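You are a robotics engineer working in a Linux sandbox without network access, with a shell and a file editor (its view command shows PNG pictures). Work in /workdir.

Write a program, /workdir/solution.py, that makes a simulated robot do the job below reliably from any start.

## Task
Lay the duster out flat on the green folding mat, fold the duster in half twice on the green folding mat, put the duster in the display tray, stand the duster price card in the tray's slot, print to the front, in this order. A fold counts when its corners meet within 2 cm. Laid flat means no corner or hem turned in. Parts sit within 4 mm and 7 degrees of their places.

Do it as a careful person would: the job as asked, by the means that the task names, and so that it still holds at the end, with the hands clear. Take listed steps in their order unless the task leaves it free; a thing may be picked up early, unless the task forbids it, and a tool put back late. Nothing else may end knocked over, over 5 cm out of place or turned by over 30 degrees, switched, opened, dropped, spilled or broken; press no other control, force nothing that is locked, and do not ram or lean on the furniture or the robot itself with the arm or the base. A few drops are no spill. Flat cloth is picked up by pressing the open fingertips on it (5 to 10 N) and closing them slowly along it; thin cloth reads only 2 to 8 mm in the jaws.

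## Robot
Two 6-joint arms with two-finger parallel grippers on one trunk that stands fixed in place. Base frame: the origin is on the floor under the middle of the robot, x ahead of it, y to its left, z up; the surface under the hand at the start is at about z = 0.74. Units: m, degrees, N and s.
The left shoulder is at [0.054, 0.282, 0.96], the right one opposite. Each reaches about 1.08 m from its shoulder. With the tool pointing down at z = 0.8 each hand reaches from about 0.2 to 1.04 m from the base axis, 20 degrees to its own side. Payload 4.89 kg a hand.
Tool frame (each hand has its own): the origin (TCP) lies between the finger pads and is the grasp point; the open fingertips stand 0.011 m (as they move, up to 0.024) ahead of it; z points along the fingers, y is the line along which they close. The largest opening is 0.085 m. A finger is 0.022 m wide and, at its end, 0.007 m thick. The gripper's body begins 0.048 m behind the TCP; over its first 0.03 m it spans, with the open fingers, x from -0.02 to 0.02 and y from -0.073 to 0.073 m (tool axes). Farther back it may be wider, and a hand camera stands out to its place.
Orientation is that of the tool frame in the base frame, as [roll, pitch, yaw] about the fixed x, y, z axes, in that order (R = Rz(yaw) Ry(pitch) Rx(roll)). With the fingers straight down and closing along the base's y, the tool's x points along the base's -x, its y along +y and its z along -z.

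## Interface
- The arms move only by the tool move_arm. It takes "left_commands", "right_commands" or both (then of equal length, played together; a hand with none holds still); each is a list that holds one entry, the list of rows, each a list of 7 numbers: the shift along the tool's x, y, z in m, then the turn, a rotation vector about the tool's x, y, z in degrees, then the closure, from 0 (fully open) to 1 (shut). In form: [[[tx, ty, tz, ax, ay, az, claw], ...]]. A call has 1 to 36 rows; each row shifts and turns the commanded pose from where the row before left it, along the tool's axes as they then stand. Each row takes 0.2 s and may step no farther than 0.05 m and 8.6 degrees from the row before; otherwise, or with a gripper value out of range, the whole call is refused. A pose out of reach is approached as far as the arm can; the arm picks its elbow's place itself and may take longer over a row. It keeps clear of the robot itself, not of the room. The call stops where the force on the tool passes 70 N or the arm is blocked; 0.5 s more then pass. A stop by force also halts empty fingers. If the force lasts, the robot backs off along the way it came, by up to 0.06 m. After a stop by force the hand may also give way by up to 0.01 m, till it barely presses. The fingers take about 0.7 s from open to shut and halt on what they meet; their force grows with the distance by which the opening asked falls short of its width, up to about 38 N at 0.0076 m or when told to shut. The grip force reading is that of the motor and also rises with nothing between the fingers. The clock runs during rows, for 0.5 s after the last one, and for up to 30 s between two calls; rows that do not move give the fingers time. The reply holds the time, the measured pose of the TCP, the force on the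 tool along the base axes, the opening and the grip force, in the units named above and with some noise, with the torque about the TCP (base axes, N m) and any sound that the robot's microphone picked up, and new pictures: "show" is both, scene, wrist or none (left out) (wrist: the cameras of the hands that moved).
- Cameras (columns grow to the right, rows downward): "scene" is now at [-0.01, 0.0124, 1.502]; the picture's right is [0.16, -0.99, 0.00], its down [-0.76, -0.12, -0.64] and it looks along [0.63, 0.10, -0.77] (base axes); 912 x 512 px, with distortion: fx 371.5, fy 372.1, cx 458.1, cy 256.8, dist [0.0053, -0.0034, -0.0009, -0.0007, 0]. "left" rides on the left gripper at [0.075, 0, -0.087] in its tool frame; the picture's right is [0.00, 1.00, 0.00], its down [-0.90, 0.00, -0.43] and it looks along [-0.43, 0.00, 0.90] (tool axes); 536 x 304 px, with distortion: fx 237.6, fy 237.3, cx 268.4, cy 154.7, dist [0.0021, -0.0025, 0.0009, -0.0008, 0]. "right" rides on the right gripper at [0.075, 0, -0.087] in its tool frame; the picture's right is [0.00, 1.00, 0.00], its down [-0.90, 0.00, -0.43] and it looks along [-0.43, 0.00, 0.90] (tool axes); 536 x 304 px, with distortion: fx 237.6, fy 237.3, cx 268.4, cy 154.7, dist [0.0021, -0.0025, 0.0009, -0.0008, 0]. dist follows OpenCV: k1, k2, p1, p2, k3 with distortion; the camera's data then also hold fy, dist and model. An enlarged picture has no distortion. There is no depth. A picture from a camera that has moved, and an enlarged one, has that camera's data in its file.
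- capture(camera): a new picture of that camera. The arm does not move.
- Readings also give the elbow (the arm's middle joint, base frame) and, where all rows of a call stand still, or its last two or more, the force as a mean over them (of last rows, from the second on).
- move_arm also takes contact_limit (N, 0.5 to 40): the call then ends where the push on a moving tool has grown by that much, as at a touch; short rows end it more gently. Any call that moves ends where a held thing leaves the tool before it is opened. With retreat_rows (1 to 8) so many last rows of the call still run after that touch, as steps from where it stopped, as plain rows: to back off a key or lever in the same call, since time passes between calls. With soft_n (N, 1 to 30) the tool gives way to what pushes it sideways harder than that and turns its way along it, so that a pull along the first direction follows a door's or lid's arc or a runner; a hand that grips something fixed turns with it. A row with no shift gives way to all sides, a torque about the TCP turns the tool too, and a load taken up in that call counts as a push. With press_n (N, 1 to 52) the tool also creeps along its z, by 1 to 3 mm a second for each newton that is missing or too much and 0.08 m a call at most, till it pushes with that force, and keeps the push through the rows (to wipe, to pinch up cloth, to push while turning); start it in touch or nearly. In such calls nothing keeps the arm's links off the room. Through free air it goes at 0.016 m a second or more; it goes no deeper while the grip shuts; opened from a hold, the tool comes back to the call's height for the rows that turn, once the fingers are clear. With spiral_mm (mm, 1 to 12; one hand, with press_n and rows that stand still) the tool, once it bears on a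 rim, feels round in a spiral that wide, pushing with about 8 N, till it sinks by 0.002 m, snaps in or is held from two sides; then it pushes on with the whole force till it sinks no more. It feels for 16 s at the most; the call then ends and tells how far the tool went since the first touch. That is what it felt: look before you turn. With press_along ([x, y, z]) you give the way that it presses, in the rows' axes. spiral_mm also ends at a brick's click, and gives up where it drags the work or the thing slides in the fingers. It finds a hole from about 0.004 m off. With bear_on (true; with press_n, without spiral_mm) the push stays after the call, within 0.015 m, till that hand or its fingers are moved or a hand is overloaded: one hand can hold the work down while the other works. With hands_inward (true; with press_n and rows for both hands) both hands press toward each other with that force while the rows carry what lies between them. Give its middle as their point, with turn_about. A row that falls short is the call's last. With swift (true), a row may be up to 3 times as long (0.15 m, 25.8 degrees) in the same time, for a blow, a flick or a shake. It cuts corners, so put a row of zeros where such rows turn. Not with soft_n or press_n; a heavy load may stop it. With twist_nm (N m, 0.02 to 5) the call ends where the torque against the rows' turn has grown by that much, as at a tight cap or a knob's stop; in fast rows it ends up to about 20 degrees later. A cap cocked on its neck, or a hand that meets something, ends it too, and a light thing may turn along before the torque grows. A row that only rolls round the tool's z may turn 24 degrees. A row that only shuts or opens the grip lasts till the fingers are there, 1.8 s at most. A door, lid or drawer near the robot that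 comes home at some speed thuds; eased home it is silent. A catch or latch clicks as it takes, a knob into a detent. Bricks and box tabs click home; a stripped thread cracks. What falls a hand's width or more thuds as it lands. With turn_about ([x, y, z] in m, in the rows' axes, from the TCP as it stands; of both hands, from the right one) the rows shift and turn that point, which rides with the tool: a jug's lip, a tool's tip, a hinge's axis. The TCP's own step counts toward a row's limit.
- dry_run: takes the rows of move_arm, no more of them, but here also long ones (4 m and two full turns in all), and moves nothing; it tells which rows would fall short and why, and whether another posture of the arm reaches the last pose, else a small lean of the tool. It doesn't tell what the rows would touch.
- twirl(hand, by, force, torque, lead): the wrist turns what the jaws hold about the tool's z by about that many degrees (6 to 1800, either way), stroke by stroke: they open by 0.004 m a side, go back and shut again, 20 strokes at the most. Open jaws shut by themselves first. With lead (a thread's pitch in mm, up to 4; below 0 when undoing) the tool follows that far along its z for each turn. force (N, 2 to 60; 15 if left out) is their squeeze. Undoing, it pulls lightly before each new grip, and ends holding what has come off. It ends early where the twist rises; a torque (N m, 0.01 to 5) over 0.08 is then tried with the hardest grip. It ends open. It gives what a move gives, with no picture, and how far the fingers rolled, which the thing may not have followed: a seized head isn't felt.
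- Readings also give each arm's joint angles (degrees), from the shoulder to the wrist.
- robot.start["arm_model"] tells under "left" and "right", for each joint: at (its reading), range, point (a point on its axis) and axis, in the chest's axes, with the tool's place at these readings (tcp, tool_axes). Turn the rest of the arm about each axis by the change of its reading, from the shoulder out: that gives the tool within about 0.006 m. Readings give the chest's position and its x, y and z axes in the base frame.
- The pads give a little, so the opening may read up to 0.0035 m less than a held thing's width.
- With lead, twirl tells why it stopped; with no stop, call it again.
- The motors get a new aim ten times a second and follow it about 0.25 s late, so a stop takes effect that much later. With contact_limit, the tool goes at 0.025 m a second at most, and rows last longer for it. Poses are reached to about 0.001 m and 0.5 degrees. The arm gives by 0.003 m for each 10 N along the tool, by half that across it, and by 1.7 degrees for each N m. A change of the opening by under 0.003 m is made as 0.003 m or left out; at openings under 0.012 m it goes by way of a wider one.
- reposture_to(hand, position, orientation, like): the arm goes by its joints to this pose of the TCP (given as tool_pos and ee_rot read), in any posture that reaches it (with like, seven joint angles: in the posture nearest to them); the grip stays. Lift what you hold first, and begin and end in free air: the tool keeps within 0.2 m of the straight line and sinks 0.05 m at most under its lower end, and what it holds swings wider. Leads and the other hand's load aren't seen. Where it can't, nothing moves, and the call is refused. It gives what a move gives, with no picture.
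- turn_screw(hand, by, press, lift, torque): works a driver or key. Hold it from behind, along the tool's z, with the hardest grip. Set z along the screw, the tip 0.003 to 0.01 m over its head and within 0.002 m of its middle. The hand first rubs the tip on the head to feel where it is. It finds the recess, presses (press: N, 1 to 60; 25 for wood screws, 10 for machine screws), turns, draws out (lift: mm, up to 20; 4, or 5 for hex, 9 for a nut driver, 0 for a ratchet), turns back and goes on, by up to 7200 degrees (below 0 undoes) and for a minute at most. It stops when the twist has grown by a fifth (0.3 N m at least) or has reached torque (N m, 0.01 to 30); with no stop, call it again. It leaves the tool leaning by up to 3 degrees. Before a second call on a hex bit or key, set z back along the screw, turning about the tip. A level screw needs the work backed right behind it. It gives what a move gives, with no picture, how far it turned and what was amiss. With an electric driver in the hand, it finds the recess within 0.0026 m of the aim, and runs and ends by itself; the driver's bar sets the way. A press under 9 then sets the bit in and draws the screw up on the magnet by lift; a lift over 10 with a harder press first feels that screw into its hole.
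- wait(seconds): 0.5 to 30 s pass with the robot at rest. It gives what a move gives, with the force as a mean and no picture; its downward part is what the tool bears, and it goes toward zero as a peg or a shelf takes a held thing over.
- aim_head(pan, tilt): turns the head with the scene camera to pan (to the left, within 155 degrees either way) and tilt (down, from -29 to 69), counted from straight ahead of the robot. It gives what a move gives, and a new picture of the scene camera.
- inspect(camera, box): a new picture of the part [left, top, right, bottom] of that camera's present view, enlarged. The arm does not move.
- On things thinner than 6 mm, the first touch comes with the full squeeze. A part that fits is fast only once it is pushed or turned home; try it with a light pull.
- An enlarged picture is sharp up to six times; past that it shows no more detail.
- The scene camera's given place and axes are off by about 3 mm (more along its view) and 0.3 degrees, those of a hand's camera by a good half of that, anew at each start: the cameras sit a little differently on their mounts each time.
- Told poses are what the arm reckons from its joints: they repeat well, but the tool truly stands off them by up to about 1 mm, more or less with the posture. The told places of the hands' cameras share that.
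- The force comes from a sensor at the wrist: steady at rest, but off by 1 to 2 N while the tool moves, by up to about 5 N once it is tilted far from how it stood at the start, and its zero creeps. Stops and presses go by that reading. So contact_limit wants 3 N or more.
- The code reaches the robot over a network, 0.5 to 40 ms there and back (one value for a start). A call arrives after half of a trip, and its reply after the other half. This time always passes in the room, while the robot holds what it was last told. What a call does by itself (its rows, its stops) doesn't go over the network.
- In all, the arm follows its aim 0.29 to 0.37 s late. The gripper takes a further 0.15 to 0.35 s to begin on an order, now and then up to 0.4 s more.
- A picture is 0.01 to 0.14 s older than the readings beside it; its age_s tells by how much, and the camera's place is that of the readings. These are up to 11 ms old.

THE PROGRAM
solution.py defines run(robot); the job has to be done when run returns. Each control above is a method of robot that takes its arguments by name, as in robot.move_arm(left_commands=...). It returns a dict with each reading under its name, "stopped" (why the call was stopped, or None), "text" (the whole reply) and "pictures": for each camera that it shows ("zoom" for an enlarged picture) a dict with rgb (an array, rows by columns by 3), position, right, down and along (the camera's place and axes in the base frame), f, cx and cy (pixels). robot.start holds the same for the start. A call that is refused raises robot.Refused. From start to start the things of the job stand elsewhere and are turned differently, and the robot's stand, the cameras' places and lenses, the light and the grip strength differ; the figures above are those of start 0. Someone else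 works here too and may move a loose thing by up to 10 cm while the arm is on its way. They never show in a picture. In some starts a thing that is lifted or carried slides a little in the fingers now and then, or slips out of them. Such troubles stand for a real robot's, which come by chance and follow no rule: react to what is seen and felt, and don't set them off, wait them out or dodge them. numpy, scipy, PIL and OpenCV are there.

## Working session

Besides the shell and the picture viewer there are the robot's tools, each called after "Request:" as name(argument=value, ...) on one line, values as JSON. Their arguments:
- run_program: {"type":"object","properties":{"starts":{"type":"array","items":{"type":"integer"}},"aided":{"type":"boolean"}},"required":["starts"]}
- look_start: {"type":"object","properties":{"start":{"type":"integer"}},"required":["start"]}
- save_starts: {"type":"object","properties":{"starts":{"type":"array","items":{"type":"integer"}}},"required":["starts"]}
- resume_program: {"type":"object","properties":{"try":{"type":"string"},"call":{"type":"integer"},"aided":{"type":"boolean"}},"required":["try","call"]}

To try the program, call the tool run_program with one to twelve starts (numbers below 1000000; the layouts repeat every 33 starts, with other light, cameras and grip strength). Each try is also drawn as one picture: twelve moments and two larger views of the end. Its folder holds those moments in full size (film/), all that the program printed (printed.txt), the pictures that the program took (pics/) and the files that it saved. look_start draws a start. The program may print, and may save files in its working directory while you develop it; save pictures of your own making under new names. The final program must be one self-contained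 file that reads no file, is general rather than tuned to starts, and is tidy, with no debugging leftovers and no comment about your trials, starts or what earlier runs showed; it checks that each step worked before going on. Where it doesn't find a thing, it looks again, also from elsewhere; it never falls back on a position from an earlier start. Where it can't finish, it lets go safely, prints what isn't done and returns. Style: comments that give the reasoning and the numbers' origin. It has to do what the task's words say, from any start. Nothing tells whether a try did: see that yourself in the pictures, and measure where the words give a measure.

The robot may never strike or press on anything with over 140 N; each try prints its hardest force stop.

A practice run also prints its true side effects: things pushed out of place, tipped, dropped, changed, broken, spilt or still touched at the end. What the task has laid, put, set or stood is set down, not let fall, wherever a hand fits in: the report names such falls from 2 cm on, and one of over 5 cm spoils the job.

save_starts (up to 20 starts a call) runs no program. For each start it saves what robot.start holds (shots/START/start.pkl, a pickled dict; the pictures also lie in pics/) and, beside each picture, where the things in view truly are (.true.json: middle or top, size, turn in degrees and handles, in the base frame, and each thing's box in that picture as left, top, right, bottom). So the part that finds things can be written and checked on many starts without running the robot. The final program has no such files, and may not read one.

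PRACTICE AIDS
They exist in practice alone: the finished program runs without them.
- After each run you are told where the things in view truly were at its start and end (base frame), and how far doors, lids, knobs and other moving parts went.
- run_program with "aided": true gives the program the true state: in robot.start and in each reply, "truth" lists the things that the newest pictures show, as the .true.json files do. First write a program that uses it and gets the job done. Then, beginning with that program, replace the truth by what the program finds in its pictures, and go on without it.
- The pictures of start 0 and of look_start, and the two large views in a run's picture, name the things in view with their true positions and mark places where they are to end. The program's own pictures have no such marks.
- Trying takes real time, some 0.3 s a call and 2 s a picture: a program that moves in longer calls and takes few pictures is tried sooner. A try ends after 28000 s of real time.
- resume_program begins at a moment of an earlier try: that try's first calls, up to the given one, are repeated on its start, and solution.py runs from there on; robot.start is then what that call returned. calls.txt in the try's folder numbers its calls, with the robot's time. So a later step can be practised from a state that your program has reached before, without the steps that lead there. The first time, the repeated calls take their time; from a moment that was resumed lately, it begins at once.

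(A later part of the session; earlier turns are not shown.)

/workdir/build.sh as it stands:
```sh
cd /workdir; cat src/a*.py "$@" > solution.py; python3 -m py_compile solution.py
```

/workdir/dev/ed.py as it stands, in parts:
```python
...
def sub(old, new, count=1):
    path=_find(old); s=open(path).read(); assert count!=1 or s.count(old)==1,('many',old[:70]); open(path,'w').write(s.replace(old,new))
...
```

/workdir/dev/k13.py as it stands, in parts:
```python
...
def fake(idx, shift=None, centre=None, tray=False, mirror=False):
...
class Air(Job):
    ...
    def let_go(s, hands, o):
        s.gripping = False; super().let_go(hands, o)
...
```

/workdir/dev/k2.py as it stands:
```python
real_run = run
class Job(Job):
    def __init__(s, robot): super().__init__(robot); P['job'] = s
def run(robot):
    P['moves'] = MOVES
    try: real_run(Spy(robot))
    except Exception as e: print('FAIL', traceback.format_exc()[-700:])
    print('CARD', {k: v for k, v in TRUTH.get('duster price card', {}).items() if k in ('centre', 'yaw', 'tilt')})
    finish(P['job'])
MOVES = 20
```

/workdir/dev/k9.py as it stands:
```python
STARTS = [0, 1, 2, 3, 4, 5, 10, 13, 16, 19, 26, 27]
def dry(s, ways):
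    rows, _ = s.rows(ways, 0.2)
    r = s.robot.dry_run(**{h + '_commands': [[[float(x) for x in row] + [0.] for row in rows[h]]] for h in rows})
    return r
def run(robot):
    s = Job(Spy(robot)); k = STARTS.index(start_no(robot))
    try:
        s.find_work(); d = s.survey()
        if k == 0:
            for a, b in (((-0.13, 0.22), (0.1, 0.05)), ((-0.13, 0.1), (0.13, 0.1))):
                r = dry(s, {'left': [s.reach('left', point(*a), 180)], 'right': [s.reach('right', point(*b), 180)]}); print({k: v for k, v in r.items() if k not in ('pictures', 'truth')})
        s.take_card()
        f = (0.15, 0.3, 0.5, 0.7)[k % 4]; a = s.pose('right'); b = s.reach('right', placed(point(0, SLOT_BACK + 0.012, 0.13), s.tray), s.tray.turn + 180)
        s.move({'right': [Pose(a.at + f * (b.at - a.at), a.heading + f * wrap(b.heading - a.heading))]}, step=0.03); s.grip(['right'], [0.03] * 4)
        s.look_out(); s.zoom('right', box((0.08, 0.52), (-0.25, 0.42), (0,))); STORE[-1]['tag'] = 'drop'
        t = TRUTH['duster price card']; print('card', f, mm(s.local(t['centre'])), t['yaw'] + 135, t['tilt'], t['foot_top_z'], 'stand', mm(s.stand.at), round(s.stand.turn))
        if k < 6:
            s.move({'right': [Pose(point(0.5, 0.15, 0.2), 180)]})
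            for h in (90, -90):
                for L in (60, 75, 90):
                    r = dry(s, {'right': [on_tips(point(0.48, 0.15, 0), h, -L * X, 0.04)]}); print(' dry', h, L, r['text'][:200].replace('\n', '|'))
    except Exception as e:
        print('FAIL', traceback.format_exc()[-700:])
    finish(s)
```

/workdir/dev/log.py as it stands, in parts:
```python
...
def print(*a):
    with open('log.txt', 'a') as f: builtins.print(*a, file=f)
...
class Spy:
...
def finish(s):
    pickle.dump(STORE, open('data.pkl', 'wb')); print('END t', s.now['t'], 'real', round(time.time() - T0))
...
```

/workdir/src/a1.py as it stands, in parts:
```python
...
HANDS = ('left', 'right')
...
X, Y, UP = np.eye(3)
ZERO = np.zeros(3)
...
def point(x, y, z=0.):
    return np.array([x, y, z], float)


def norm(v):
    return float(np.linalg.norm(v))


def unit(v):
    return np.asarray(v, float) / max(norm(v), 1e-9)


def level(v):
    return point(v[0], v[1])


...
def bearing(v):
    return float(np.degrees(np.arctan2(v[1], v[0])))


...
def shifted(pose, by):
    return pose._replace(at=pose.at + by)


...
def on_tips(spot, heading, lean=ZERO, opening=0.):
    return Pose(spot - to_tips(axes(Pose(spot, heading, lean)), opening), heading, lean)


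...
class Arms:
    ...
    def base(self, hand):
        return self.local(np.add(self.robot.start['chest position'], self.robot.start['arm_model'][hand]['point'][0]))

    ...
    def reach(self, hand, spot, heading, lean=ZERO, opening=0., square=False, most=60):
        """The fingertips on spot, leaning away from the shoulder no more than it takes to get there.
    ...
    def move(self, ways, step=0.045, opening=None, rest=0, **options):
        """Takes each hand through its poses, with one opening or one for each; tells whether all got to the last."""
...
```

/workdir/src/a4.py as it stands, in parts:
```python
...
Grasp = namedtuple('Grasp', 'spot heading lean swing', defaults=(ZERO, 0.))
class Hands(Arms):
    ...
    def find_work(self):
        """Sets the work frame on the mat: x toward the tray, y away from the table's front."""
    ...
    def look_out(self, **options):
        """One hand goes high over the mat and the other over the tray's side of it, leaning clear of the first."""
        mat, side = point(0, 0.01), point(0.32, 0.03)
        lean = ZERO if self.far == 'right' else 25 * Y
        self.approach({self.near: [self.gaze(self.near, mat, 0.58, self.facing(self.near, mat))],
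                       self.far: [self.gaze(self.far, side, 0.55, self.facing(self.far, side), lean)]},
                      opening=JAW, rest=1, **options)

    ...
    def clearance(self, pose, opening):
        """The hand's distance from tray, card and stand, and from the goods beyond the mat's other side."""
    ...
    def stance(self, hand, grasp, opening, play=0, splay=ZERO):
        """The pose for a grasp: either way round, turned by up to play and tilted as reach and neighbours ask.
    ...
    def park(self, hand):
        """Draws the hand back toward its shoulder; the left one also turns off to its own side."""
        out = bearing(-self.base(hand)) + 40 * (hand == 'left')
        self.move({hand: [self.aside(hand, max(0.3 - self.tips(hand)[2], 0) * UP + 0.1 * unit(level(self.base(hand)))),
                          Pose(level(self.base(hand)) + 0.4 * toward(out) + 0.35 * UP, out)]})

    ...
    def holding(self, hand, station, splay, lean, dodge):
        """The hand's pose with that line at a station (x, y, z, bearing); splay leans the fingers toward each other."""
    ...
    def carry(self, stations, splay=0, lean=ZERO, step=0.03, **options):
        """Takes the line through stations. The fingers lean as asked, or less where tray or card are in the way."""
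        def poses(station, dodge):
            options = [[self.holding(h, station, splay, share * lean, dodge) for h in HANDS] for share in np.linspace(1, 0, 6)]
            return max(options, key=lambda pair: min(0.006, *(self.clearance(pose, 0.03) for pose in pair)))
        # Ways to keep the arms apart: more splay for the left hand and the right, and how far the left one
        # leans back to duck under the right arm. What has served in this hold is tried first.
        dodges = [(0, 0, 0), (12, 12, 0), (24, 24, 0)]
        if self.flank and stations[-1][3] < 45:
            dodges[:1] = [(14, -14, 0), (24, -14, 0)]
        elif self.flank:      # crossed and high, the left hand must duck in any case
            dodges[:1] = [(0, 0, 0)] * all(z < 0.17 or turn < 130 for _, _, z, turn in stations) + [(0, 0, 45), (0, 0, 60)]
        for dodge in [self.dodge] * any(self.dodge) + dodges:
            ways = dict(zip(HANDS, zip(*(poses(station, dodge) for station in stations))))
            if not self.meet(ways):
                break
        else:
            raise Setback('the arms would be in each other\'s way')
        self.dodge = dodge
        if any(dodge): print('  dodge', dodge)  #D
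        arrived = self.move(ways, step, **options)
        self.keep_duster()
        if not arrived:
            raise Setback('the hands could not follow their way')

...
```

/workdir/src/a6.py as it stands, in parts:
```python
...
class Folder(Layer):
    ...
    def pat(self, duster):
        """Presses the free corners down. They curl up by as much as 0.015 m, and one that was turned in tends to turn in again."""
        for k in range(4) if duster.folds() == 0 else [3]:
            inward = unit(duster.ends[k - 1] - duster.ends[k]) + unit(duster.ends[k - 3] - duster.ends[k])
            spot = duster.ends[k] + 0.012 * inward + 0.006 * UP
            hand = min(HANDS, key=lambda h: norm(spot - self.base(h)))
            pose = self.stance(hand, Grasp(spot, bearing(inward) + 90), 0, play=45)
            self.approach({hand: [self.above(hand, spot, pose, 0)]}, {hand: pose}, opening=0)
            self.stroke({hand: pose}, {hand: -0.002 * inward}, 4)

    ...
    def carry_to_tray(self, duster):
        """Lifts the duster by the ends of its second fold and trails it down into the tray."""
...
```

```bash
cd /workdir; cat dev/k13.py; cat dev/p13.sh; cat dev/ed.py; ls runs | tail -3
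```

```text
GROUPS = {8: (0, [-0.0203, -0.0395, 1.5016]), 15: (0, [-0.0199, -0.0411, 1.5034]), 41: (1, [-0.032, -0.0622, 1.511]), 48: (1, [-0.0246, -0.0473, 1.5028]), 74: (2, [-0.017, -0.041, 1.5071]), 81: (2, [-0.0216, -0.0428, 1.5025]), 107: (3, [-0.0217, -0.0402, 1.5005]), 114: (3, [-0.017, -0.0317, 1.5006]), 140: (4, [-0.024, -0.0461, 1.5025]), 147: (4, [-0.0187, -0.0483, 1.5117]), 173: (5, [-0.0218, -0.0432, 1.5028]), 180: (5, [-0.0167, -0.0325, 1.5015])}
def fake(idx, shift=None, centre=None, tray=False, mirror=False):
    S = pickle.load(open('/workdir/runs/066_start12/data.pkl', 'rb'))
    class F:
        def __init__(s, f): s.origin, s.frame = f
        local = Arms.local
    if tray: es = [[e for e in S if e['tag'] == 'tray'][0]]
    else:
        k = [k for k, e in enumerate(S) if e['tag'] == 'survey0'][idx]; es = S[k:k + 2]
    vs = [View(e['pic'], F(e['frame'])) for e in es]
    at = point(0.34, -0.05, 0.008) if tray else point(0, 0.03, CLOTH)
    if centre is not None: shift = centre - find_duster(Patch(vs, at, 0.32)).ends.mean(0)
    for v in vs: v.eye = v.eye + (ZERO if shift is None else shift)
    if mirror:
        M = np.array([-X, Y, UP]) if tray else np.array([-Y, -X, UP])
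        for v in vs: v.eye, v.axes = v.eye @ M + (0.68 * X if tray else 0), v.axes @ M
    d = find_duster(Patch(vs, at, 0.25 if tray else 0.32))
    d.orient(*((-X, Y) if tray else (-Y, -X))); print('  fake', d.folds(), mm(d.ends[:, :2]).tolist(), round(d.gap(), 3))
    return d
Duster.offset = lambda s, v, p: ZERO
class Air(Job):
    def holds(s, h): return s.closure[h] == 1 and s.gripping
    gripping = False
    def width(s, h): return 0.004 if s.gripping and s.closure[h] == 1 else s.now[h + '_grip_width']
    def squeeze(s, *a): s.gripping = True; return super().squeeze(*a)
    def scoop(s, *a): s.gripping = True; return super().scoop(*a)
    def let_go(s, hands, o):
        s.gripping = False; super().let_go(hands, o)
    def tauten(s, t, most):
        line = unit(level(s.tips('right') - s.tips('left')))
        s.move({h: [shifted(s.pose(h), SIDE[h] * line * 0.007)] for h in HANDS}, rest=1); s.span = (s.tips('right') - s.tips('left')) @ line
    def touch_down(s, poses, o):
        print('   clear', [round(s.clearance(p, o) * 1000) for p in poses.values()], *[(h[0], round(p.heading), p.lean[:2].round()) for h, p in poses.items()]); super().touch_down(poses, o)
    def carry(s, stations, *a, **k):
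        print('   carry', np.round(stations[-1], 2)); super().carry(stations, *a, **k); print('     ', *[(h[0], round(s.pose(h).heading), s.pose(h).lean[:2].round(), round(s.now[h + '_joint angles'][-1])) for h in HANDS])
    def survey(s): s.look_out(); return s.next
def run(robot):
    me = np.array(robot.start['pictures']['scene']['position']); n = min(GROUPS, key=lambda n: norm(GROUPS[n][1] - me)); g = GROUPS[n][0]
    s = Air(Spy(robot)); s.find_work(); print('group', g, n)
    # push the heap out of the way is not needed: the moves are only kinematic
    m = dict(mirror=True)
    jobs = {0: [lambda: s.draw_off(fake(3, centre=s.home), FRONT), lambda: s.pull_back(fake(2, point(0.025, -0.025)))],
            1: [lambda: s.pat(fake(3, centre=s.home)), lambda: s.draw_up(fake(5, **m), [[Corner(point(0.15, -0.04), unit(point(-1, -1)), 1), Corner(point(-0.11, -0.04), unit(point(1, -1)), 1)]])],
            2: [lambda: s.fold_once(fake(3, centre=s.home))],
            3: [lambda: (setattr(s, 'next', fake(6, **m)), s.fold_again(fake(5, **m)))],
            4: [lambda: s.lay_again(fake(7, **m)), lambda: s.pat(fake(7, **m))],
            5: [lambda: s.carry_to_tray(fake(7, **m)), lambda: s.pat(fake(0, tray=True, **m))]}[g]
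        print('JOB', k)
        try: job(); print('OK')
        except Exception as e:
            print('FAIL', repr(e), [l.split(', in ')[-1] for l in traceback.format_exc().splitlines() if ', in ' in l][2:]); s.gripping = False; s.let_go(HANDS, 0.05)
        s.look_out()
    finish(s)
for s in $2; do echo "== $s"; grep -v "^mat\|squeeze\|pressed\|^END\|offset\|tray red\| held\|^group\|^JOB" /workdir/runs/$1_start$s/log.txt | sed 's/array//g; s/np.float64//g; s/  */ /g; s/[()\x27]//g; s/\. /,/g' | cut -c1-170 | awk '/^ carry/{printf "%s", $0; next} {print}'; done
import glob
def _find(old):
    hits=[p for p in sorted(glob.glob('/workdir/src/a*.py')) if old in open(p).read()]
    assert len(hits)==1,(hits,old[:70]); return hits[0]
def sub(old, new, count=1):
    path=_find(old); s=open(path).read(); assert count!=1 or s.count(old)==1,('many',old[:70]); open(path,'w').write(s.replace(old,new))
def between(a, b, new):
    path=_find(a); s=open(path).read(); assert s.count(a)==1,('many',a[:70]); i=s.index(a); j=s.index(b,i) if b else len(s); open(path,'w').write(s[:i]+new+s[j:])
069_start48
069_start74
069_start81
```

```bash
cd /workdir; python3 - <<'EOF'
s=open('dev/k13.py').read()
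i=s.index('def run(robot):')
s=s[:i]+'''
def dry(s, ways):
    rows, _ = s.rows(ways, 0.2, 40)
    c = {h + '_commands': [[[*map(float, row), float(s.closure[h])] for row in rows[h][:36]]] for h in rows}
    return s.robot.dry_run(**c)['text'][:230].replace('\\n', ' ')
class Air2(Air):
    def carry(s, stations, splay=0, lean=ZERO, *a, **k):
        if stations[-1][2] < 0.02 and stations[-1][0] > 0.25:
            for share in (1, 0):
                for dodge in [(14, -14, 0), (24, -14, 0), (24, -24, 0), (34, -24, 0), (14, -24, 0), (4, -14, 0), (0, 0, 0), (34, -34, 0), (44, -34, 0)]:
                    ways = {h: [s.holding(h, st, splay, share * lean, dodge) for st in stations] for h in HANDS}
                    print('   ', share, dodge, [round(min(s.clearance(p, 0.03) for p in ways[h]) * 1000) for h in HANDS], dry(s, ways))
        super().carry(stations, splay, lean, *a, **k)
def run(robot):
    s = Air2(Spy(robot)); s.find_work(); m = dict(mirror=True); print(s.tray)
    try: s.carry_to_tray(fake(7, **m)); print('OK')
    except Exception as e: print('FAIL', repr(e)); s.gripping = False; s.let_go(HANDS, 0.05)
    s.look_out(); s.park('left')
    spot = point(0.4, 0, 0.01)
    s.move({'right': [s.reach('right', spot + 0.15 * UP - 0.05 * X, 137)]}, opening=0)
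    for heading in (137, 180, 227, -43):
        for lean in (0, 10, 20):
            p = on_tips(spot, heading, lean * X)
            print(heading, lean, round(s.clearance(p, 0) * 1000), dry(s, {'right': [shifted(p, 0.1 * UP), p]}))
    finish(s)
'''
open('dev/k14.py','w').write(s)
EOF
sh build.sh dev/log.py dev/k14.py
```

```text
(no output)
```

Request:
run_program(starts=[173,140], aided=true)

```text
start 173: the program ran to its end; ended at 42 s after 60 calls; force stops 0; side effects: none; picture: runs/070_start173/film.png
truly, at the start (base frame, m): duster middle [0.678, -0.558, 0.761], its own corners [[0.754, -0.514, 0.743], [0.636, -0.479, 0.743], [0.547, -0.58, 0.743], [0.772, -0.65, 0.742]], 37% lying open; green folding mat top [0.695, -0.453, 0.742], turned -180.0 degrees; tray top [0.355, -0.398, 0.744], turned -180.0 degrees; duster price card middle [0.357, -0.63, 0.782], turned -168.0 degrees; card stand middle [0.357, -0.631, 0.752], turned -168.0 degrees
truly, at the end (base frame, m): duster middle [0.678, -0.558, 0.761], its own corners [[0.754, -0.514, 0.743], [0.636, -0.479, 0.743], [0.547, -0.58, 0.743], [0.772, -0.65, 0.742]], 37% lying open; green folding mat top [0.695, -0.453, 0.742], turned -180.0 degrees; tray top [0.355, -0.398, 0.744], turned -180.0 degrees; duster price card middle [0.357, -0.63, 0.782], turned -168.0 degrees; display tray middle [0.355, -0.404, 0.765], turned -180.0 degrees; card stand middle [0.357, -0.631, 0.752], turned -168.0 degrees

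start 140: the program ran to its end; ended at 46 s after 63 calls; force stops 0; side effects: none; picture: runs/070_start140/film.png
truly, at the start (base frame, m): duster middle [0.678, -0.558, 0.761], its own corners [[0.754, -0.514, 0.743], [0.636, -0.479, 0.743], [0.547, -0.58, 0.743], [0.772, -0.65, 0.742]], 37% lying open; green folding mat top [0.695, -0.453, 0.742], turned -180.0 degrees; tray top [0.355, -0.398, 0.744], turned -180.0 degrees; duster price card middle [0.357, -0.63, 0.782], turned -168.0 degrees; card stand middle [0.357, -0.631, 0.752], turned -168.0 degrees
truly, at the end (base frame, m): duster middle [0.678, -0.558, 0.761], its own corners [[0.754, -0.514, 0.743], [0.636, -0.479, 0.743], [0.547, -0.58, 0.743], [0.772, -0.65, 0.742]], 37% lying open; green folding mat top [0.695, -0.453, 0.742], turned -180.0 degrees; tray top [0.355, -0.398, 0.744], turned -180.0 degrees; duster price card middle [0.357, -0.63, 0.782], turned -168.0 degrees; display tray middle [0.355, -0.404, 0.765], turned -180.0 degrees; card stand middle [0.357, -0.631, 0.752], turned -168.0 degrees
```

```bash
cd /workdir; grep -v "^mat\|squeeze\|^END" runs/070_start173/log.txt | sed 's/array//g; s/np.float64//g; s/  */ /g' | cut -c1-260 | tail -42
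```

```text
 carry [0.34 0. 0.22 0. ]
 dodge (14, -14, 0)
 ('l', -1, ([17., 27.]), -126) ('r', 180, ([-0., 0.]), -42)
 tray red 0.046692 0.0
 carry [0.34 0.03 0.18 0. ]
 dodge (14, -14, 0)
 ('l', -1, ([16., 29.]), -125) ('r', 180, ([-0., -0.]), -47)
 carry [ 0.34 -0.07 0.08 0. ]
 dodge (14, -14, 0)
 ('l', -1, ([24., 10.]), -132) ('r', 180, ([-0., 0.]), -25)
 1 (14, -14, 0) [-7, -7] every row is in reach
 1 (24, -14, 0) [-7, -7] every row is in reach
 1 (24, -24, 0) [-7, -7] every row is in reach
 1 (34, -24, 0) [-7, -7] every row is in reach
 1 (14, -24, 0) [-7, -7] every row is in reach
 1 (4, -14, 0) [-7, -7] every row is in reach
 1 (0, 0, 0) [-7, -7] right hand would fall short: row 1, 2, 3 (row 1: the arm would meet the robot's body; short by 0.047 m and 20.0 degrees; no clear posture reaches the last pose from here; it does with the tool turned by [-15.0, -1.0, -4.0] degrees
 1 (34, -34, 0) [-7, -7] every row is in reach
 1 (44, -34, 0) [-7, -7] every row is in reach
 0 (14, -14, 0) [-1, -3] right hand would fall short: row 1, 2, 3 (row 1: the arm would meet the robot's body; short by 0.019 m and 0.0 degrees; no clear posture reaches the last pose from here; it does with the tool turned by [-15.0, 0.0, 0.0] degrees ab
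 0 (24, -14, 0) [-2, -3] right hand would fall short: row 1, 2, 3 (row 1: the arm would meet the robot's body; short by 0.019 m and 0.0 degrees; no clear posture reaches the last pose from here; it does with the tool turned by [-15.0, 0.0, 0.0] degrees ab
 0 (24, -24, 0) [-2, -2] every row is in reach
 0 (34, -24, 0) [-4, -2] every row is in reach
 0 (14, -24, 0) [-1, -2] every row is in reach
 0 (4, -14, 0) [-2, -3] right hand would fall short: row 1, 2, 3 (row 1: the arm would meet the robot's body; short by 0.019 m and 0.0 degrees; no clear posture reaches the last pose from here; it does with the tool turned by [-15.0, 0.0, 0.0] degrees ab
 0 (0, 0, 0) [-2, -2] right hand would fall short: row 1, 2, 3 (row 1: the arm would meet the robot's body; short by 0.044 m and 12.0 degrees; another posture of the arm reaches the last pose)
 0 (34, -34, 0) [-4, -1] every row is in reach
 0 (44, -34, 0) [-5, -1] every row is in reach
 carry [ 0.34 -0.14 0.01 0. ]
FAIL Setback("the arms would be in each other's way")
137 0 27 right hand would fall short: row 2 (row 2: the arm would meet the robot's body; short by 0.063 m and 0.0 degrees; no clear posture reaches the last pose from here; it does with the tool turned by [-11.0, 10.0, 0.0] degrees about t
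137 10 27 every row is in reach
137 20 27 every row is in reach
180 0 23 right hand would fall short: row 3 (row 3: the arm would meet the robot's body; short by 0.063 m and 0.0 degrees; another posture of the arm reaches the last pose)
180 10 23 every row is in reach
180 20 23 every row is in reach
227 0 26 right hand would fall short: row 4 (row 4: the arm would meet the robot's body; short by 0.063 m and 0.0 degrees; another posture of the arm reaches the last pose)
227 10 26 every row is in reach
227 20 22 every row is in reach
-43 0 27 right hand would fall short: row 5, 6 (row 5: joint 6 at its end (1 is at the shoulder); short by 0.002 m and 3.0 degrees; another posture of the arm reaches the last pose)
-43 10 27 every row is in reach
-43 20 22 every row is in reach
```

```bash
cd /workdir/dev; python3 - <<'EOF'
from ed import *
sub("dodges[:1] = [(14, -14, 0), (24, -14, 0)]", "dodges[:1] = [(14, -14, 0), (14, -24, 0), (24, -24, 0)]")
sub("""            pose = self.stance(hand, Grasp(spot, bearing(inward) + 90), 0, play=45)
""", """            home = level(self.base(hand) - spot)      # so near the shoulder, an upright hand would meet the trunk
            pose = self.stance(hand, Grasp(spot, bearing(inward) + 90, 14 * unit(home) * (norm(home) < 0.28)), 0, play=45)
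""")
EOF
cd ..; sed -i 's/^MOVES = .*/MOVES = 22/' dev/k2.py; sh build.sh dev/log.py dev/k2.py
```

```text
(no output)
```

Request:
run_program(starts=[206,213,239,246,34,35,36,37,38,39,42,44], aided=true)

```text
start 206: the program ran to its end; ended at 804 s after 426 calls; force stops 1, the hardest at 80 N; side effects: none; picture: runs/071_start206/film.png
truly, at the start (base frame, m): duster middle [0.678, -0.558, 0.761], its own corners [[0.754, -0.514, 0.743], [0.636, -0.479, 0.743], [0.547, -0.58, 0.743], [0.772, -0.65, 0.742]], 37% lying open; green folding mat top [0.695, -0.453, 0.742], turned -180.0 degrees; tray top [0.355, -0.398, 0.744], turned -180.0 degrees; duster price card middle [0.357, -0.63, 0.782], turned -168.0 degrees; card stand middle [0.357, -0.631, 0.752], turned -168.0 degrees
truly, at the end (base frame, m): duster middle [0.619, -0.395, 0.747], its own corners [[0.495, -0.535, 0.78], [0.464, -0.261, 0.741], [0.705, -0.244, 0.757], [0.673, -0.494, 0.75]], 74% lying open; green folding mat top [0.695, -0.453, 0.742], turned -180.0 degrees; tray top [0.517, -0.646, 0.746], turned -90.0 degrees; duster price card middle [0.325, -0.673, 0.782], turned 169.0 degrees; display tray middle [0.524, -0.646, 0.767], turned -90.0 degrees; card stand middle [0.324, -0.672, 0.752], turned 169.0 degrees; price ticket middle [1.01, -0.427, 0.808], turned -180.0 degrees; travel bottle middle [0.98, -0.333, 0.793], turned 152.0 degrees; travel bottle middle [1.055, -0.318, 0.793], turned 165.0 degrees; price ticket middle [1.096, -0.427, 0.808], turned -180.0 degrees

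start 213: the program ran to its end; ended at 549 s after 325 calls; force stops 0; side effects: none; picture: runs/071_start213/film.png
truly, at the start (base frame, m): duster middle [0.707, -0.527, 0.758], its own corners [[0.768, -0.453, 0.743], [0.647, -0.464, 0.743], [0.569, -0.583, 0.743], [0.837, -0.609, 0.742]], 43% lying open; green folding mat top [0.745, -0.403, 0.742], turned -180.0 degrees; tray top [0.405, -0.348, 0.744], turned -180.0 degrees; duster price card middle [0.435, -0.538, 0.782], turned 157.0 degrees; card stand middle [0.434, -0.539, 0.752], turned 157.0 degrees; display tray middle [0.405, -0.354, 0.765], turned -180.0 degrees
truly, at the end (base frame, m): duster middle [0.73, -0.366, 0.744], its own corners [[0.9, -0.231, 0.743], [0.864, -0.542, 0.745], [0.567, -0.48, 0.752], [0.594, -0.206, 0.748]], 93% lying open; green folding mat top [0.745, -0.403, 0.742], turned -180.0 degrees; tray top [0.4, -0.345, 0.744], turned -180.0 degrees; duster price card middle [0.435, -0.538, 0.782], turned 157.0 degrees

start 239: the program ran to its end; ended at 648 s after 393 calls; force stops 0; side effects: none; picture: runs/071_start239/film.png
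truly, at the start (base frame, m): duster middle [0.678, -0.558, 0.761], its own corners [[0.754, -0.514, 0.743], [0.636, -0.479, 0.743], [0.547, -0.58, 0.743], [0.772, -0.65, 0.742]], 37% lying open; green folding mat top [0.695, -0.453, 0.742], turned -180.0 degrees; tray top [0.355, -0.398, 0.744], turned -180.0 degrees; duster price card middle [0.357, -0.63, 0.782], turned -168.0 degrees; card stand middle [0.357, -0.631, 0.752], turned -168.0 degrees
truly, at the end (base frame, m): duster middle [0.709, -0.483, 0.753], its own corners [[0.84, -0.443, 0.761], [0.752, -0.372, 0.743], [0.503, -0.521, 0.744], [0.69, -0.399, 0.743]], 28% lying open; green folding mat top [0.695, -0.453, 0.742], turned -180.0 degrees; tray top [0.351, -0.396, 0.744], turned -180.0 degrees; duster price card middle [0.357, -0.63, 0.782], turned -168.0 degrees; price ticket middle [1.01, -0.427, 0.808], turned -180.0 degrees; display tray middle [0.351, -0.402, 0.765], turned -180.0 degrees; travel bottle middle [0.98, -0.333, 0.793], turned 152.0 degrees; card stand middle [0.357, -0.631, 0.752], turned -168.0 degrees; price ticket middle [1.096, -0.427, 0.808], turned -180.0 degrees; travel bottle middle [1.055, -0.318, 0.793], turned 165.0 degrees; travel bottle middle [1.13, -0.333, 0.793], turned -140.0 degrees; price ticket middle [1.182, -0.427, 0.809], turned -180.0 degrees; counter rack middle [1.225, -0.483, 0.79], turned -180.0 degrees

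start 246: the program ran to its end; ended at 546 s after 337 calls; force stops 0; side effects: none; picture: runs/071_start246/film.png
truly, at the start (base frame, m): duster middle [0.707, -0.527, 0.758], its own corners [[0.768, -0.453, 0.743], [0.647, -0.464, 0.743], [0.569, -0.583, 0.743], [0.837, -0.609, 0.742]], 43% lying open; green folding mat top [0.745, -0.403, 0.742], turned -180.0 degrees; tray top [0.405, -0.348, 0.744], turned -180.0 degrees; duster price card middle [0.435, -0.538, 0.782], turned 157.0 degrees; card stand middle [0.434, -0.539, 0.752], turned 157.0 degrees; display tray middle [0.405, -0.354, 0.765], turned -180.0 degrees
truly, at the end (base frame, m): duster middle [0.713, -0.382, 0.746], its own corners [[0.861, -0.23, 0.747], [0.867, -0.542, 0.743], [0.565, -0.468, 0.748], [0.558, -0.253, 0.744]], 87% lying open; green folding mat top [0.745, -0.403, 0.742], turned -180.0 degrees; tray top [0.403, -0.347, 0.744], turned -180.0 degrees; duster price card middle [0.435, -0.538, 0.782], turned 157.0 degrees; display tray middle [0.403, -0.353, 0.765], turned -180.0 degrees; card stand middle [0.434, -0.539, 0.752], turned 157.0 degrees; price ticket middle [1.06, -0.377, 0.808], turned -180.0 degrees; travel bottle middle [1.03, -0.283, 0.793], turned 152.0 degrees; price ticket middle [1.146, -0.377, 0.808], turned -180.0 degrees; travel bottle middle [1.105, -0.268, 0.793], turned 165.0 degrees; price ticket middle [1.232, -0.377, 0.809], turned -180.0 degrees; travel bottle middle [1.18, -0.283, 0.793], turned -140.0 degrees; counter rack middle [1.275, -0.433, 0.79], turned -180.0 degrees

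start 34: the program ran to its end; ended at 320 s after 227 calls; force stops 0; side effects: none; picture: runs/071_start34/film.png
truly, at the start (base frame, m): duster middle [0.764, 0.121, 0.76], its own corners [[0.751, 0.203, 0.743], [0.676, 0.111, 0.743], [0.725, -0.034, 0.743], [0.89, 0.171, 0.743]], 40% lying open; green folding mat top [0.741, 0.171, 0.742], turned -135.0 degrees; tray top [0.462, -0.03, 0.744], turned -135.0 degrees; duster price card middle [0.617, -0.2, 0.782], turned -162.0 degrees; card stand middle [0.618, -0.201, 0.752], turned -162.0 degrees; display tray middle [0.466, -0.035, 0.765], turned -135.0 degrees; travel bottle middle [0.858, 0.457, 0.793], turned -163.0 degrees
truly, at the end (base frame, m): duster middle [0.454, -0.023, 0.748], its own corners [[0.559, -0.018, 0.747], [0.563, -0.025, 0.75], [0.562, -0.024, 0.754], [0.551, -0.023, 0.745]], 26% lying open; green folding mat top [0.741, 0.171, 0.742], turned -135.0 degrees; tray top [0.462, -0.03, 0.744], turned -135.0 degrees; duster price card middle [0.543, -0.113, 0.808], turned -135.0 degrees; display tray middle [0.466, -0.035, 0.765], turned -135.0 degrees

start 35: the program ran to its end; ended at 346 s after 235 calls; force stops 0; side effects: none; picture: runs/071_start35/film.png
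truly, at the start (base frame, m): duster middle [0.822, 0.109, 0.759], its own corners [[0.817, 0.201, 0.743], [0.739, 0.115, 0.743], [0.775, -0.041, 0.743], [0.933, 0.146, 0.743]], 40% lying open; green folding mat top [0.741, 0.171, 0.742], turned -135.0 degrees; tray top [0.462, -0.03, 0.744], turned -135.0 degrees; duster price card middle [0.655, -0.168, 0.782], turned -154.0 degrees; card stand middle [0.656, -0.169, 0.752], turned -154.0 degrees; travel bottle middle [0.858, 0.457, 0.793], turned -163.0 degrees; price ticket middle [0.946, 0.412, 0.808], turned -135.0 degrees; display tray middle [0.466, -0.035, 0.765], turned -135.0 degrees; travel bottle middle [0.9, 0.521, 0.793], turned -150.0 degrees; price ticket middle [1.007, 0.473, 0.808], turned -135.0 degrees; travel bottle middle [0.964, 0.564, 0.793], turned -95.0 degrees
truly, at the end (base frame, m): duster middle [0.456, -0.024, 0.748], its own corners [[0.562, -0.022, 0.747], [0.564, -0.024, 0.75], [0.563, -0.023, 0.754], [0.555, -0.023, 0.745]], 26% lying open; green folding mat top [0.741, 0.171, 0.742], turned -135.0 degrees; tray top [0.462, -0.03, 0.744], turned -135.0 degrees; duster price card middle [0.544, -0.112, 0.808], turned -135.0 degrees; display tray middle [0.466, -0.035, 0.765], turned -135.0 degrees

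start 36: the program ran to its end; ended at 338 s after 235 calls; force stops 0; side effects: none; picture: runs/071_start36/film.png
truly, at the start (base frame, m): duster middle [0.828, 0.201, 0.758], its own corners [[0.81, 0.28, 0.743], [0.762, 0.182, 0.743], [0.777, 0.057, 0.743], [0.955, 0.217, 0.743]], 39% lying open; green folding mat top [0.741, 0.242, 0.742], turned -135.0 degrees; tray top [0.462, 0.04, 0.744], turned -135.0 degrees; duster price card middle [0.711, -0.144, 0.782], turned -156.0 degrees; display tray middle [0.466, 0.036, 0.765], turned -135.0 degrees; card stand middle [0.711, -0.145, 0.752], turned -156.0 degrees
truly, at the end (base frame, m): duster middle [0.456, 0.048, 0.748], its own corners [[0.563, 0.05, 0.747], [0.563, 0.044, 0.749], [0.563, 0.048, 0.75], [0.553, 0.045, 0.745]], 26% lying open; green folding mat top [0.741, 0.242, 0.742], turned -135.0 degrees; tray top [0.462, 0.04, 0.744], turned -135.0 degrees; duster price card middle [0.544, -0.042, 0.808], turned -135.0 degrees; display tray middle [0.466, 0.036, 0.765], turned -135.0 degrees

start 37: the program ran to its end; ended at 444 s after 290 calls; force stops 0; side effects: none; picture: runs/071_start37/film.png
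truly, at the start (base frame, m): duster middle [0.746, 0.137, 0.761], its own corners [[0.751, 0.217, 0.744], [0.653, 0.128, 0.759], [0.66, 0.037, 0.743], [0.793, 0.139, 0.772]], 36% lying open; green folding mat top [0.741, 0.171, 0.742], turned -135.0 degrees; tray top [0.462, -0.03, 0.744], turned -135.0 degrees; duster price card middle [0.693, -0.192, 0.782], turned -100.0 degrees; card stand middle [0.694, -0.192, 0.752], turned -100.0 degrees; travel bottle middle [0.858, 0.457, 0.793], turned -163.0 degrees; display tray middle [0.466, -0.035, 0.765], turned -135.0 degrees
truly, at the end (base frame, m): duster middle [0.453, -0.024, 0.748], its own corners [[0.549, -0.018, 0.745], [0.557, -0.026, 0.745], [0.562, -0.026, 0.747], [0.56, -0.029, 0.753]], 26% lying open; green folding mat top [0.741, 0.171, 0.742], turned -135.0 degrees; tray top [0.461, -0.029, 0.744], turned -135.0 degrees; duster price card middle [0.543, -0.11, 0.808], turned -135.0 degrees; display tray middle [0.465, -0.033, 0.765], turned -135.0 degrees

start 38: the program ran to its end; ended at 422 s after 284 calls; force stops 0; side effects: none; picture: runs/071_start38/film.png
truly, at the start (base frame, m): duster middle [0.819, 0.295, 0.759], its own corners [[0.809, 0.38, 0.743], [0.731, 0.296, 0.743], [0.758, 0.161, 0.743], [0.937, 0.325, 0.743]], 41% lying open; green folding mat top [0.741, 0.313, 0.742], turned -135.0 degrees; tray top [0.462, 0.111, 0.744], turned -135.0 degrees; duster price card middle [0.662, -0.053, 0.782], turned -164.0 degrees; card stand middle [0.662, -0.054, 0.752], turned -164.0 degrees; display tray middle [0.466, 0.107, 0.765], turned -135.0 degrees; travel bottle middle [0.858, 0.599, 0.793], turned -163.0 degrees; price ticket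 middle [0.946, 0.553, 0.808], turned -135.0 degrees
truly, at the end (base frame, m): duster middle [0.451, 0.12, 0.748], its own corners [[0.55, 0.122, 0.745], [0.558, 0.12, 0.746], [0.561, 0.12, 0.747], [0.556, 0.118, 0.749]], 27% lying open; green folding mat top [0.741, 0.313, 0.742], turned -135.0 degrees; tray top [0.462, 0.111, 0.744], turned -135.0 degrees; duster price card middle [0.544, 0.029, 0.808], turned -135.0 degrees; display tray middle [0.466, 0.107, 0.765], turned -135.0 degrees

start 39: the program ran to its end; ended at 380 s after 266 calls; force stops 0; side effects: none; picture: runs/071_start39/film.png
truly, at the start (base frame, m): duster middle [0.755, 0.097, 0.759], its own corners [[0.742, 0.19, 0.743], [0.664, 0.1, 0.743], [0.69, -0.025, 0.743], [0.857, 0.095, 0.743]], 40% lying open; green folding mat top [0.741, 0.171, 0.742], turned -135.0 degrees; tray top [0.462, -0.03, 0.744], turned -135.0 degrees; duster price card middle [0.722, -0.192, 0.782], turned -155.0 degrees; card stand middle [0.722, -0.193, 0.752], turned -155.0 degrees; display tray middle [0.466, -0.035, 0.765], turned -135.0 degrees; travel bottle middle [0.858, 0.457, 0.793], turned -163.0 degrees; price ticket middle [0.946, 0.412, 0.808], turned -135.0 degrees; travel bottle middle [0.9, 0.521, 0.793], turned -150.0 degrees; price ticket middle [1.007, 0.473, 0.808], turned -135.0 degrees; travel bottle middle [0.964, 0.564, 0.793], turned -95.0 degrees
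truly, at the end (base frame, m): duster middle [0.454, -0.017, 0.748], its own corners [[0.55, -0.013, 0.745], [0.556, -0.022, 0.745], [0.564, -0.015, 0.745], [0.561, -0.014, 0.747]], 27% lying open; green folding mat top [0.741, 0.171, 0.742], turned -135.0 degrees; tray top [0.462, -0.03, 0.744], turned -135.0 degrees; duster price card middle [0.544, -0.112, 0.808], turned -135.0 degrees; display tray middle [0.466, -0.035, 0.765], turned -135.0 degrees

start 42: the program ran to its end; ended at 343 s after 239 calls; force stops 0; side effects: none; picture: runs/071_start42/film.png
truly, at the start (base frame, m): duster middle [0.786, 0.053, 0.762], its own corners [[0.772, 0.133, 0.743], [0.695, 0.051, 0.743], [0.746, -0.084, 0.743], [0.783, 0.116, 0.786]], 31% lying open; green folding mat top [0.741, 0.171, 0.742], turned -135.0 degrees; tray top [0.462, -0.03, 0.744], turned -135.0 degrees; duster price card middle [0.704, -0.18, 0.782], turned -134.0 degrees; display tray middle [0.466, -0.035, 0.765], turned -135.0 degrees; card stand middle [0.705, -0.181, 0.752], turned -134.0 degrees; travel bottle middle [0.858, 0.457, 0.793], turned -163.0 degrees
truly, at the end (base frame, m): duster middle [0.455, -0.026, 0.748], its own corners [[0.56, -0.029, 0.747], [0.564, -0.029, 0.75], [0.563, -0.028, 0.754], [0.554, -0.026, 0.745]], 27% lying open; green folding mat top [0.741, 0.171, 0.742], turned -135.0 degrees; tray top [0.462, -0.03, 0.744], turned -135.0 degrees; duster price card middle [0.544, -0.112, 0.808], turned -135.0 degrees; display tray middle [0.466, -0.035, 0.765], turned -135.0 degrees

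start 44: the program ran to its end; ended at 790 s after 486 calls; force stops 0; side effects: none; picture: runs/071_start44/film.png
truly, at the start (base frame, m): duster middle [0.807, 0.164, 0.76], its own corners [[0.794, 0.245, 0.743], [0.729, 0.166, 0.778], [0.714, 0.036, 0.749], [0.913, 0.167, 0.743]], 32% lying open; green folding mat top [0.741, 0.171, 0.742], turned -135.0 degrees; tray top [0.462, -0.03, 0.744], turned -135.0 degrees; duster price card middle [0.619, -0.175, 0.782], turned -123.0 degrees; card stand middle [0.62, -0.176, 0.752], turned -123.0 degrees; travel bottle middle [0.858, 0.457, 0.793], turned -163.0 degrees; price ticket middle [0.946, 0.412, 0.808], turned -135.0 degrees; travel bottle middle [0.9, 0.521, 0.793], turned -150.0 degrees; display tray middle [0.466, -0.035, 0.765], turned -135.0 degrees; price ticket middle [1.007, 0.473, 0.808], turned -135.0 degrees
truly, at the end (base frame, m): duster middle [0.63, 0.151, 0.75], its own corners [[0.737, 0.148, 0.744], [0.726, 0.145, 0.743], [0.73, 0.139, 0.754], [0.738, 0.147, 0.753]], 26% lying open; green folding mat top [0.741, 0.171, 0.742], turned -135.0 degrees; tray top [0.462, -0.03, 0.744], turned -135.0 degrees; duster price card middle [0.619, -0.175, 0.782], turned -123.0 degrees; display tray middle [0.466, -0.035, 0.765], turned -135.0 degrees; travel bottle middle [0.858, 0.457, 0.793], turned -163.0 degrees; price ticket middle [0.946, 0.412, 0.808], turned -135.0 degrees; travel bottle middle [0.9, 0.521, 0.793], turned -150.0 degrees; card stand middle [0.62, -0.176, 0.752], turned -123.0 degrees
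```

```bash
cd /workdir; python3 dev/sm.py 071 | cut -c1-900
```

```text
34: 0:N/0.37 UP 1:N/0.87 OFFf 2:N/0.8 PULL 3:0/0.98 PAT 4:0/0.98 STEP0 5:1/0.49[2,5] STEP1 6:1/0.49[5,10] 7:2/0.25<16> g12 PAT 8:2/0.25<13> g11 STEP2 9:N/0.05<13> TRAY:2/0.26<13> g3 PAT 10:N/0.05<14> TRAY:2/0.26<14> g3 tap [ 0.549  0.198 -17.707] THE DUSTER LIE END t 319.5 real 1193

35: 0:N/0.37 UP 1:N/0.85 OFFf 2:N/0.81 PULL 3:0/1.0 PAT 4:0/1.0 STEP0 5:1/0.5[2,4] STEP1 6:1/0.5[5,6] 7:2/0.26<15> g11 PAT 8:2/0.26<12> g9 STEP2 9:none<11> TRAY:2/0.25<11> g2 PAT 10:N/0.04<12> TRAY:2/0.25<12> g3 tap [ -0.241 -0.015 -17.05 ] THE DUSTER LIE END t 345.6 real 1214

36: 0:N/0.37 UP 1:N/0.88 OFFf 2:N/0.81 PULL 3:0/1.01 PAT 4:0/1.01 STEP0 5:1/0.51[3,3] STEP1 6:1/0.51[4,8] 7:2/0.26<14> g8 PAT 8:2/0.26<14> g5 STEP2 9:N/0.04<11> TRAY:2/0.25<11> g2 PAT 10:N/0.04<12> TRAY:2/0.25<12> g2 tap [ 0.287  0.32 -18.15 ] THE DUSTER LIE END t 338.4 real 1179

37: 0:N/0.34 UP 1:N/0.76 OFFf 2:N/0.78 PULL 3:N/0.97 OFFs 4:N/0.81 PULL 5:0/1.01 PAT 6:0/1.01 STEP0 7:1/0.51[3,10] STEP1 8:1/0.51[3,10] 9:2/0.26<12> g14 STEP2again 10:2/0.26<10> g10 PAT 11:2/0.26<10> g7 STEP2 12:none<17> TRAY:2/0.26<17> g6 PAT 13:none<17> TRAY:2/0.26<17> g6 tap [ 0.056 0.228 -0.708] spiral [ -1.712 -2.812 -18.608] THE DUSTER LIE END t 443.9 real 1670

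38: 0:N/0.39 UP 1:N/0.74 OFFf 2:N/0.77 PULL 3:N/0.98 OFFs 4:N/0.84 PULL 5:0/1.0 PAT 6:0/1.0 STEP0 7:1/0.5[3,6] STEP1 8:1/0.5[5,8] 9:2/0.26<16> g15 STEP2again 10:2/0.26<11> g11 PAT 11:2/0.26<11> g9 STEP2 12:N/0.04<10> TRAY:2/0.25<10> g8 PAT 13:N/0.04<11> TRAY:2/0.25<11> g6 tap [ 0.   -0.127 -18.95 ] THE DUSTER LIE END t 421.9 real 1581

39: 0:N/0.39 UP 1:N/0.8 OFFf 2:N/0.76 PULL 3:N/0.98 OFFs 4:N/0.86 PULL 5:0/1.02 PAT 6:0/1.02 STEP0 7:1/0.52[5,5] STEP1 8:1/0.51[4,6] 9:2/0.26<13> g11 PAT 10:2/0.26<13> g11 STEP2 11:N/0.05<12> TRAY:2/0.26<12> g9 PAT 12:N/0.05<14> TRAY:2/0.26<14> g12 tap [ -0.165  0.034 -16.511] THE DUSTER LIE END t 379.9 real 1439

42: 0:N/0.31[48,112] UP 1:N/0.81 OFFf 2:N/0.82 PULL 3:0/1.01 PAT 4:0/1.02 STEP0 5:1/0.51[2,4] STEP1 6:1/0.51[7,9] 7:2/0.26<16> g13 PAT 8:2/0.26<15> g13 STEP2 9:none<11> TRAY:2/0.25<11> g3 PAT 10:none<13> TRAY:2/0.25<13> g3 tap [ -0.101  0.389 -17.  ] THE DUSTER LIE END t 343.3 real 1336

44: 0:N/0.32 UP 1:N/0.79 OFFf 2:N/0.79 PULL 3:N/0.98 OFFs 4:N/0.82 PULL 5:0/1.0 PAT 6:0/1.0 STEP0 7:1/0.52[7,11] STEP1 8:1/0.5[4,14] 9:2/0.26<36> g12 PAT 10:2/0.26<37> g10 STEP2 !the inner layer has dropped out! 11:N/0.28 SHAKE 12:N/0.24 UP 13:N/0.49 UP 14:N/0.69 OFFf 15:N/0.65 PULL 16:N/0.8 OFFs 17:N/0.52 PULL 18:N/0.99 OFFs 19:N/0.81 PULL 20:0/1.01 PAT 21:0/1.01 STEP0 22:1/0.5[3,5] STEP1 23:1/0.5[3,5] NOT DONE: THE  END t 789.8 real 3107

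206: 0:N/0.35 UP FETCH 1:N/0.33 UP 2:N/0.83 PULL 3:N/0.89 OFFf 4:N/0.75 PULL 5:N/0.91 OFFs !the left hand cannot get at the duster th! 6:N/0.91 OFFs !the left hand cannot get at the duster th! 7:N/0.91 OFFs !the left hand cannot get at the duster th! 8:N/0.91 SHAKE !the duster could not be pinched up! 9:N/0.9 SHAKE 10:N/0.25 UP 11:N/0.43 UP 12:N/0.32 UP 13:N/0.22 UP FETCH 14:N/0.22 UP !the duster no longer lies where it was se! 15:N/0.22 UP 16:N/0.29 UP !the hands could not follow their way! 17:N/0.26[69,142,188,61] UP 18:N/0.37 SHAKE 19:N/0.25 UP 20:N/0.43[17,200] UP !the hands could not follow their way! 21:N/0.4 UP !the hands could not follow their way! NOT DONE: THE  END t 803.7 real 3409

213: 0:N/0.39 UP FETCH 1:N/0.31 UP 2:N/0.81 PULL 3:N/0.91 OFFf 4:N/0.64 PULL 5:N/0.9 PULL 6:N/0.9 PULL 7:N/0.87 OFFs !the left hand cannot get at the duster th! 8:N/0.87 OFFs !the left hand cannot get at the duster th! 9:N/0.87 OFFs !the left hand cannot get at the duster th! 10:N/0.87 SHAKE 11:N/0.2 UP !the duster could not be pinched up! 12:N/0.19 UP !a hand did not get down to the duster! 13:N/0.19 UP !a hand did not get down to the duster! 14:N/0.19 SHAKE 15:N/0.36 UP 16:N/0.31 UP 17:N/0.78 PULL 18:N/0.86 OFFf 19:N/0.76 PULL 20:N/0.93 PULL 21:N/0.89 OFFs !the left hand cannot get at the duster th! NOT DONE: THE  END t 548.9 real 1993

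239: 0:N/0.35 UP FETCH 1:N/0.35 UP 2:N/0.81 PULL 3:N/0.87 OFFf 4:N/0.82 PULL 5:N/0.95 OFFs 6:N/0.72 PULL 7:N/0.9 OFFs 8:N/0.49 UP 9:N/0.91 PULL 10:N/0.96 OFFf 11:N/0.79 PULL 12:N/0.98 PULL 13:0/0.98 OFFs !the left hand cannot get at the duster th! 14:0/0.98 OFFs !the left hand cannot get at the duster th! 15:0/0.98 OFFs !the left hand cannot get at the duster th! 16:0/0.98 SHAKE 17:N/0.24 UP 18:N/0.46 UP !the duster slipped from the fingers! 19:N/0.28 UP 20:N/0.35 UP 21:N/0.37 UP NOT DONE: THE  END t 647.5 real 2436

246: 0:N/0.4 UP FETCH 1:N/0.31 UP 2:N/0.83 PULL 3:N/0.88 OFFf 4:N/0.75 PULL 5:N/0.95 PULL 6:N/0.93 OFFs !the left hand cannot get at the duster th! 7:N/0.93 OFFs !the left hand cannot get at the duster th! 8:N/0.93 OFFs !the left hand cannot get at the duster th! 9:N/0.93 SHAKE 10:N/0.38 UP FETCH 11:N/0.4 UP 12:N/0.5 UP 13:N/0.87 PULL 14:N/0.86 OFFf 15:N/0.76 PULL 16:0/0.99 PULL 17:N/0.97 OFFs 18:N/0.66 PULL 19:N/0.8 OFFs 20:N/0.71 PULL 21:N/0.92 PULL NOT DONE: THE  END t 546.2 real 1785
```

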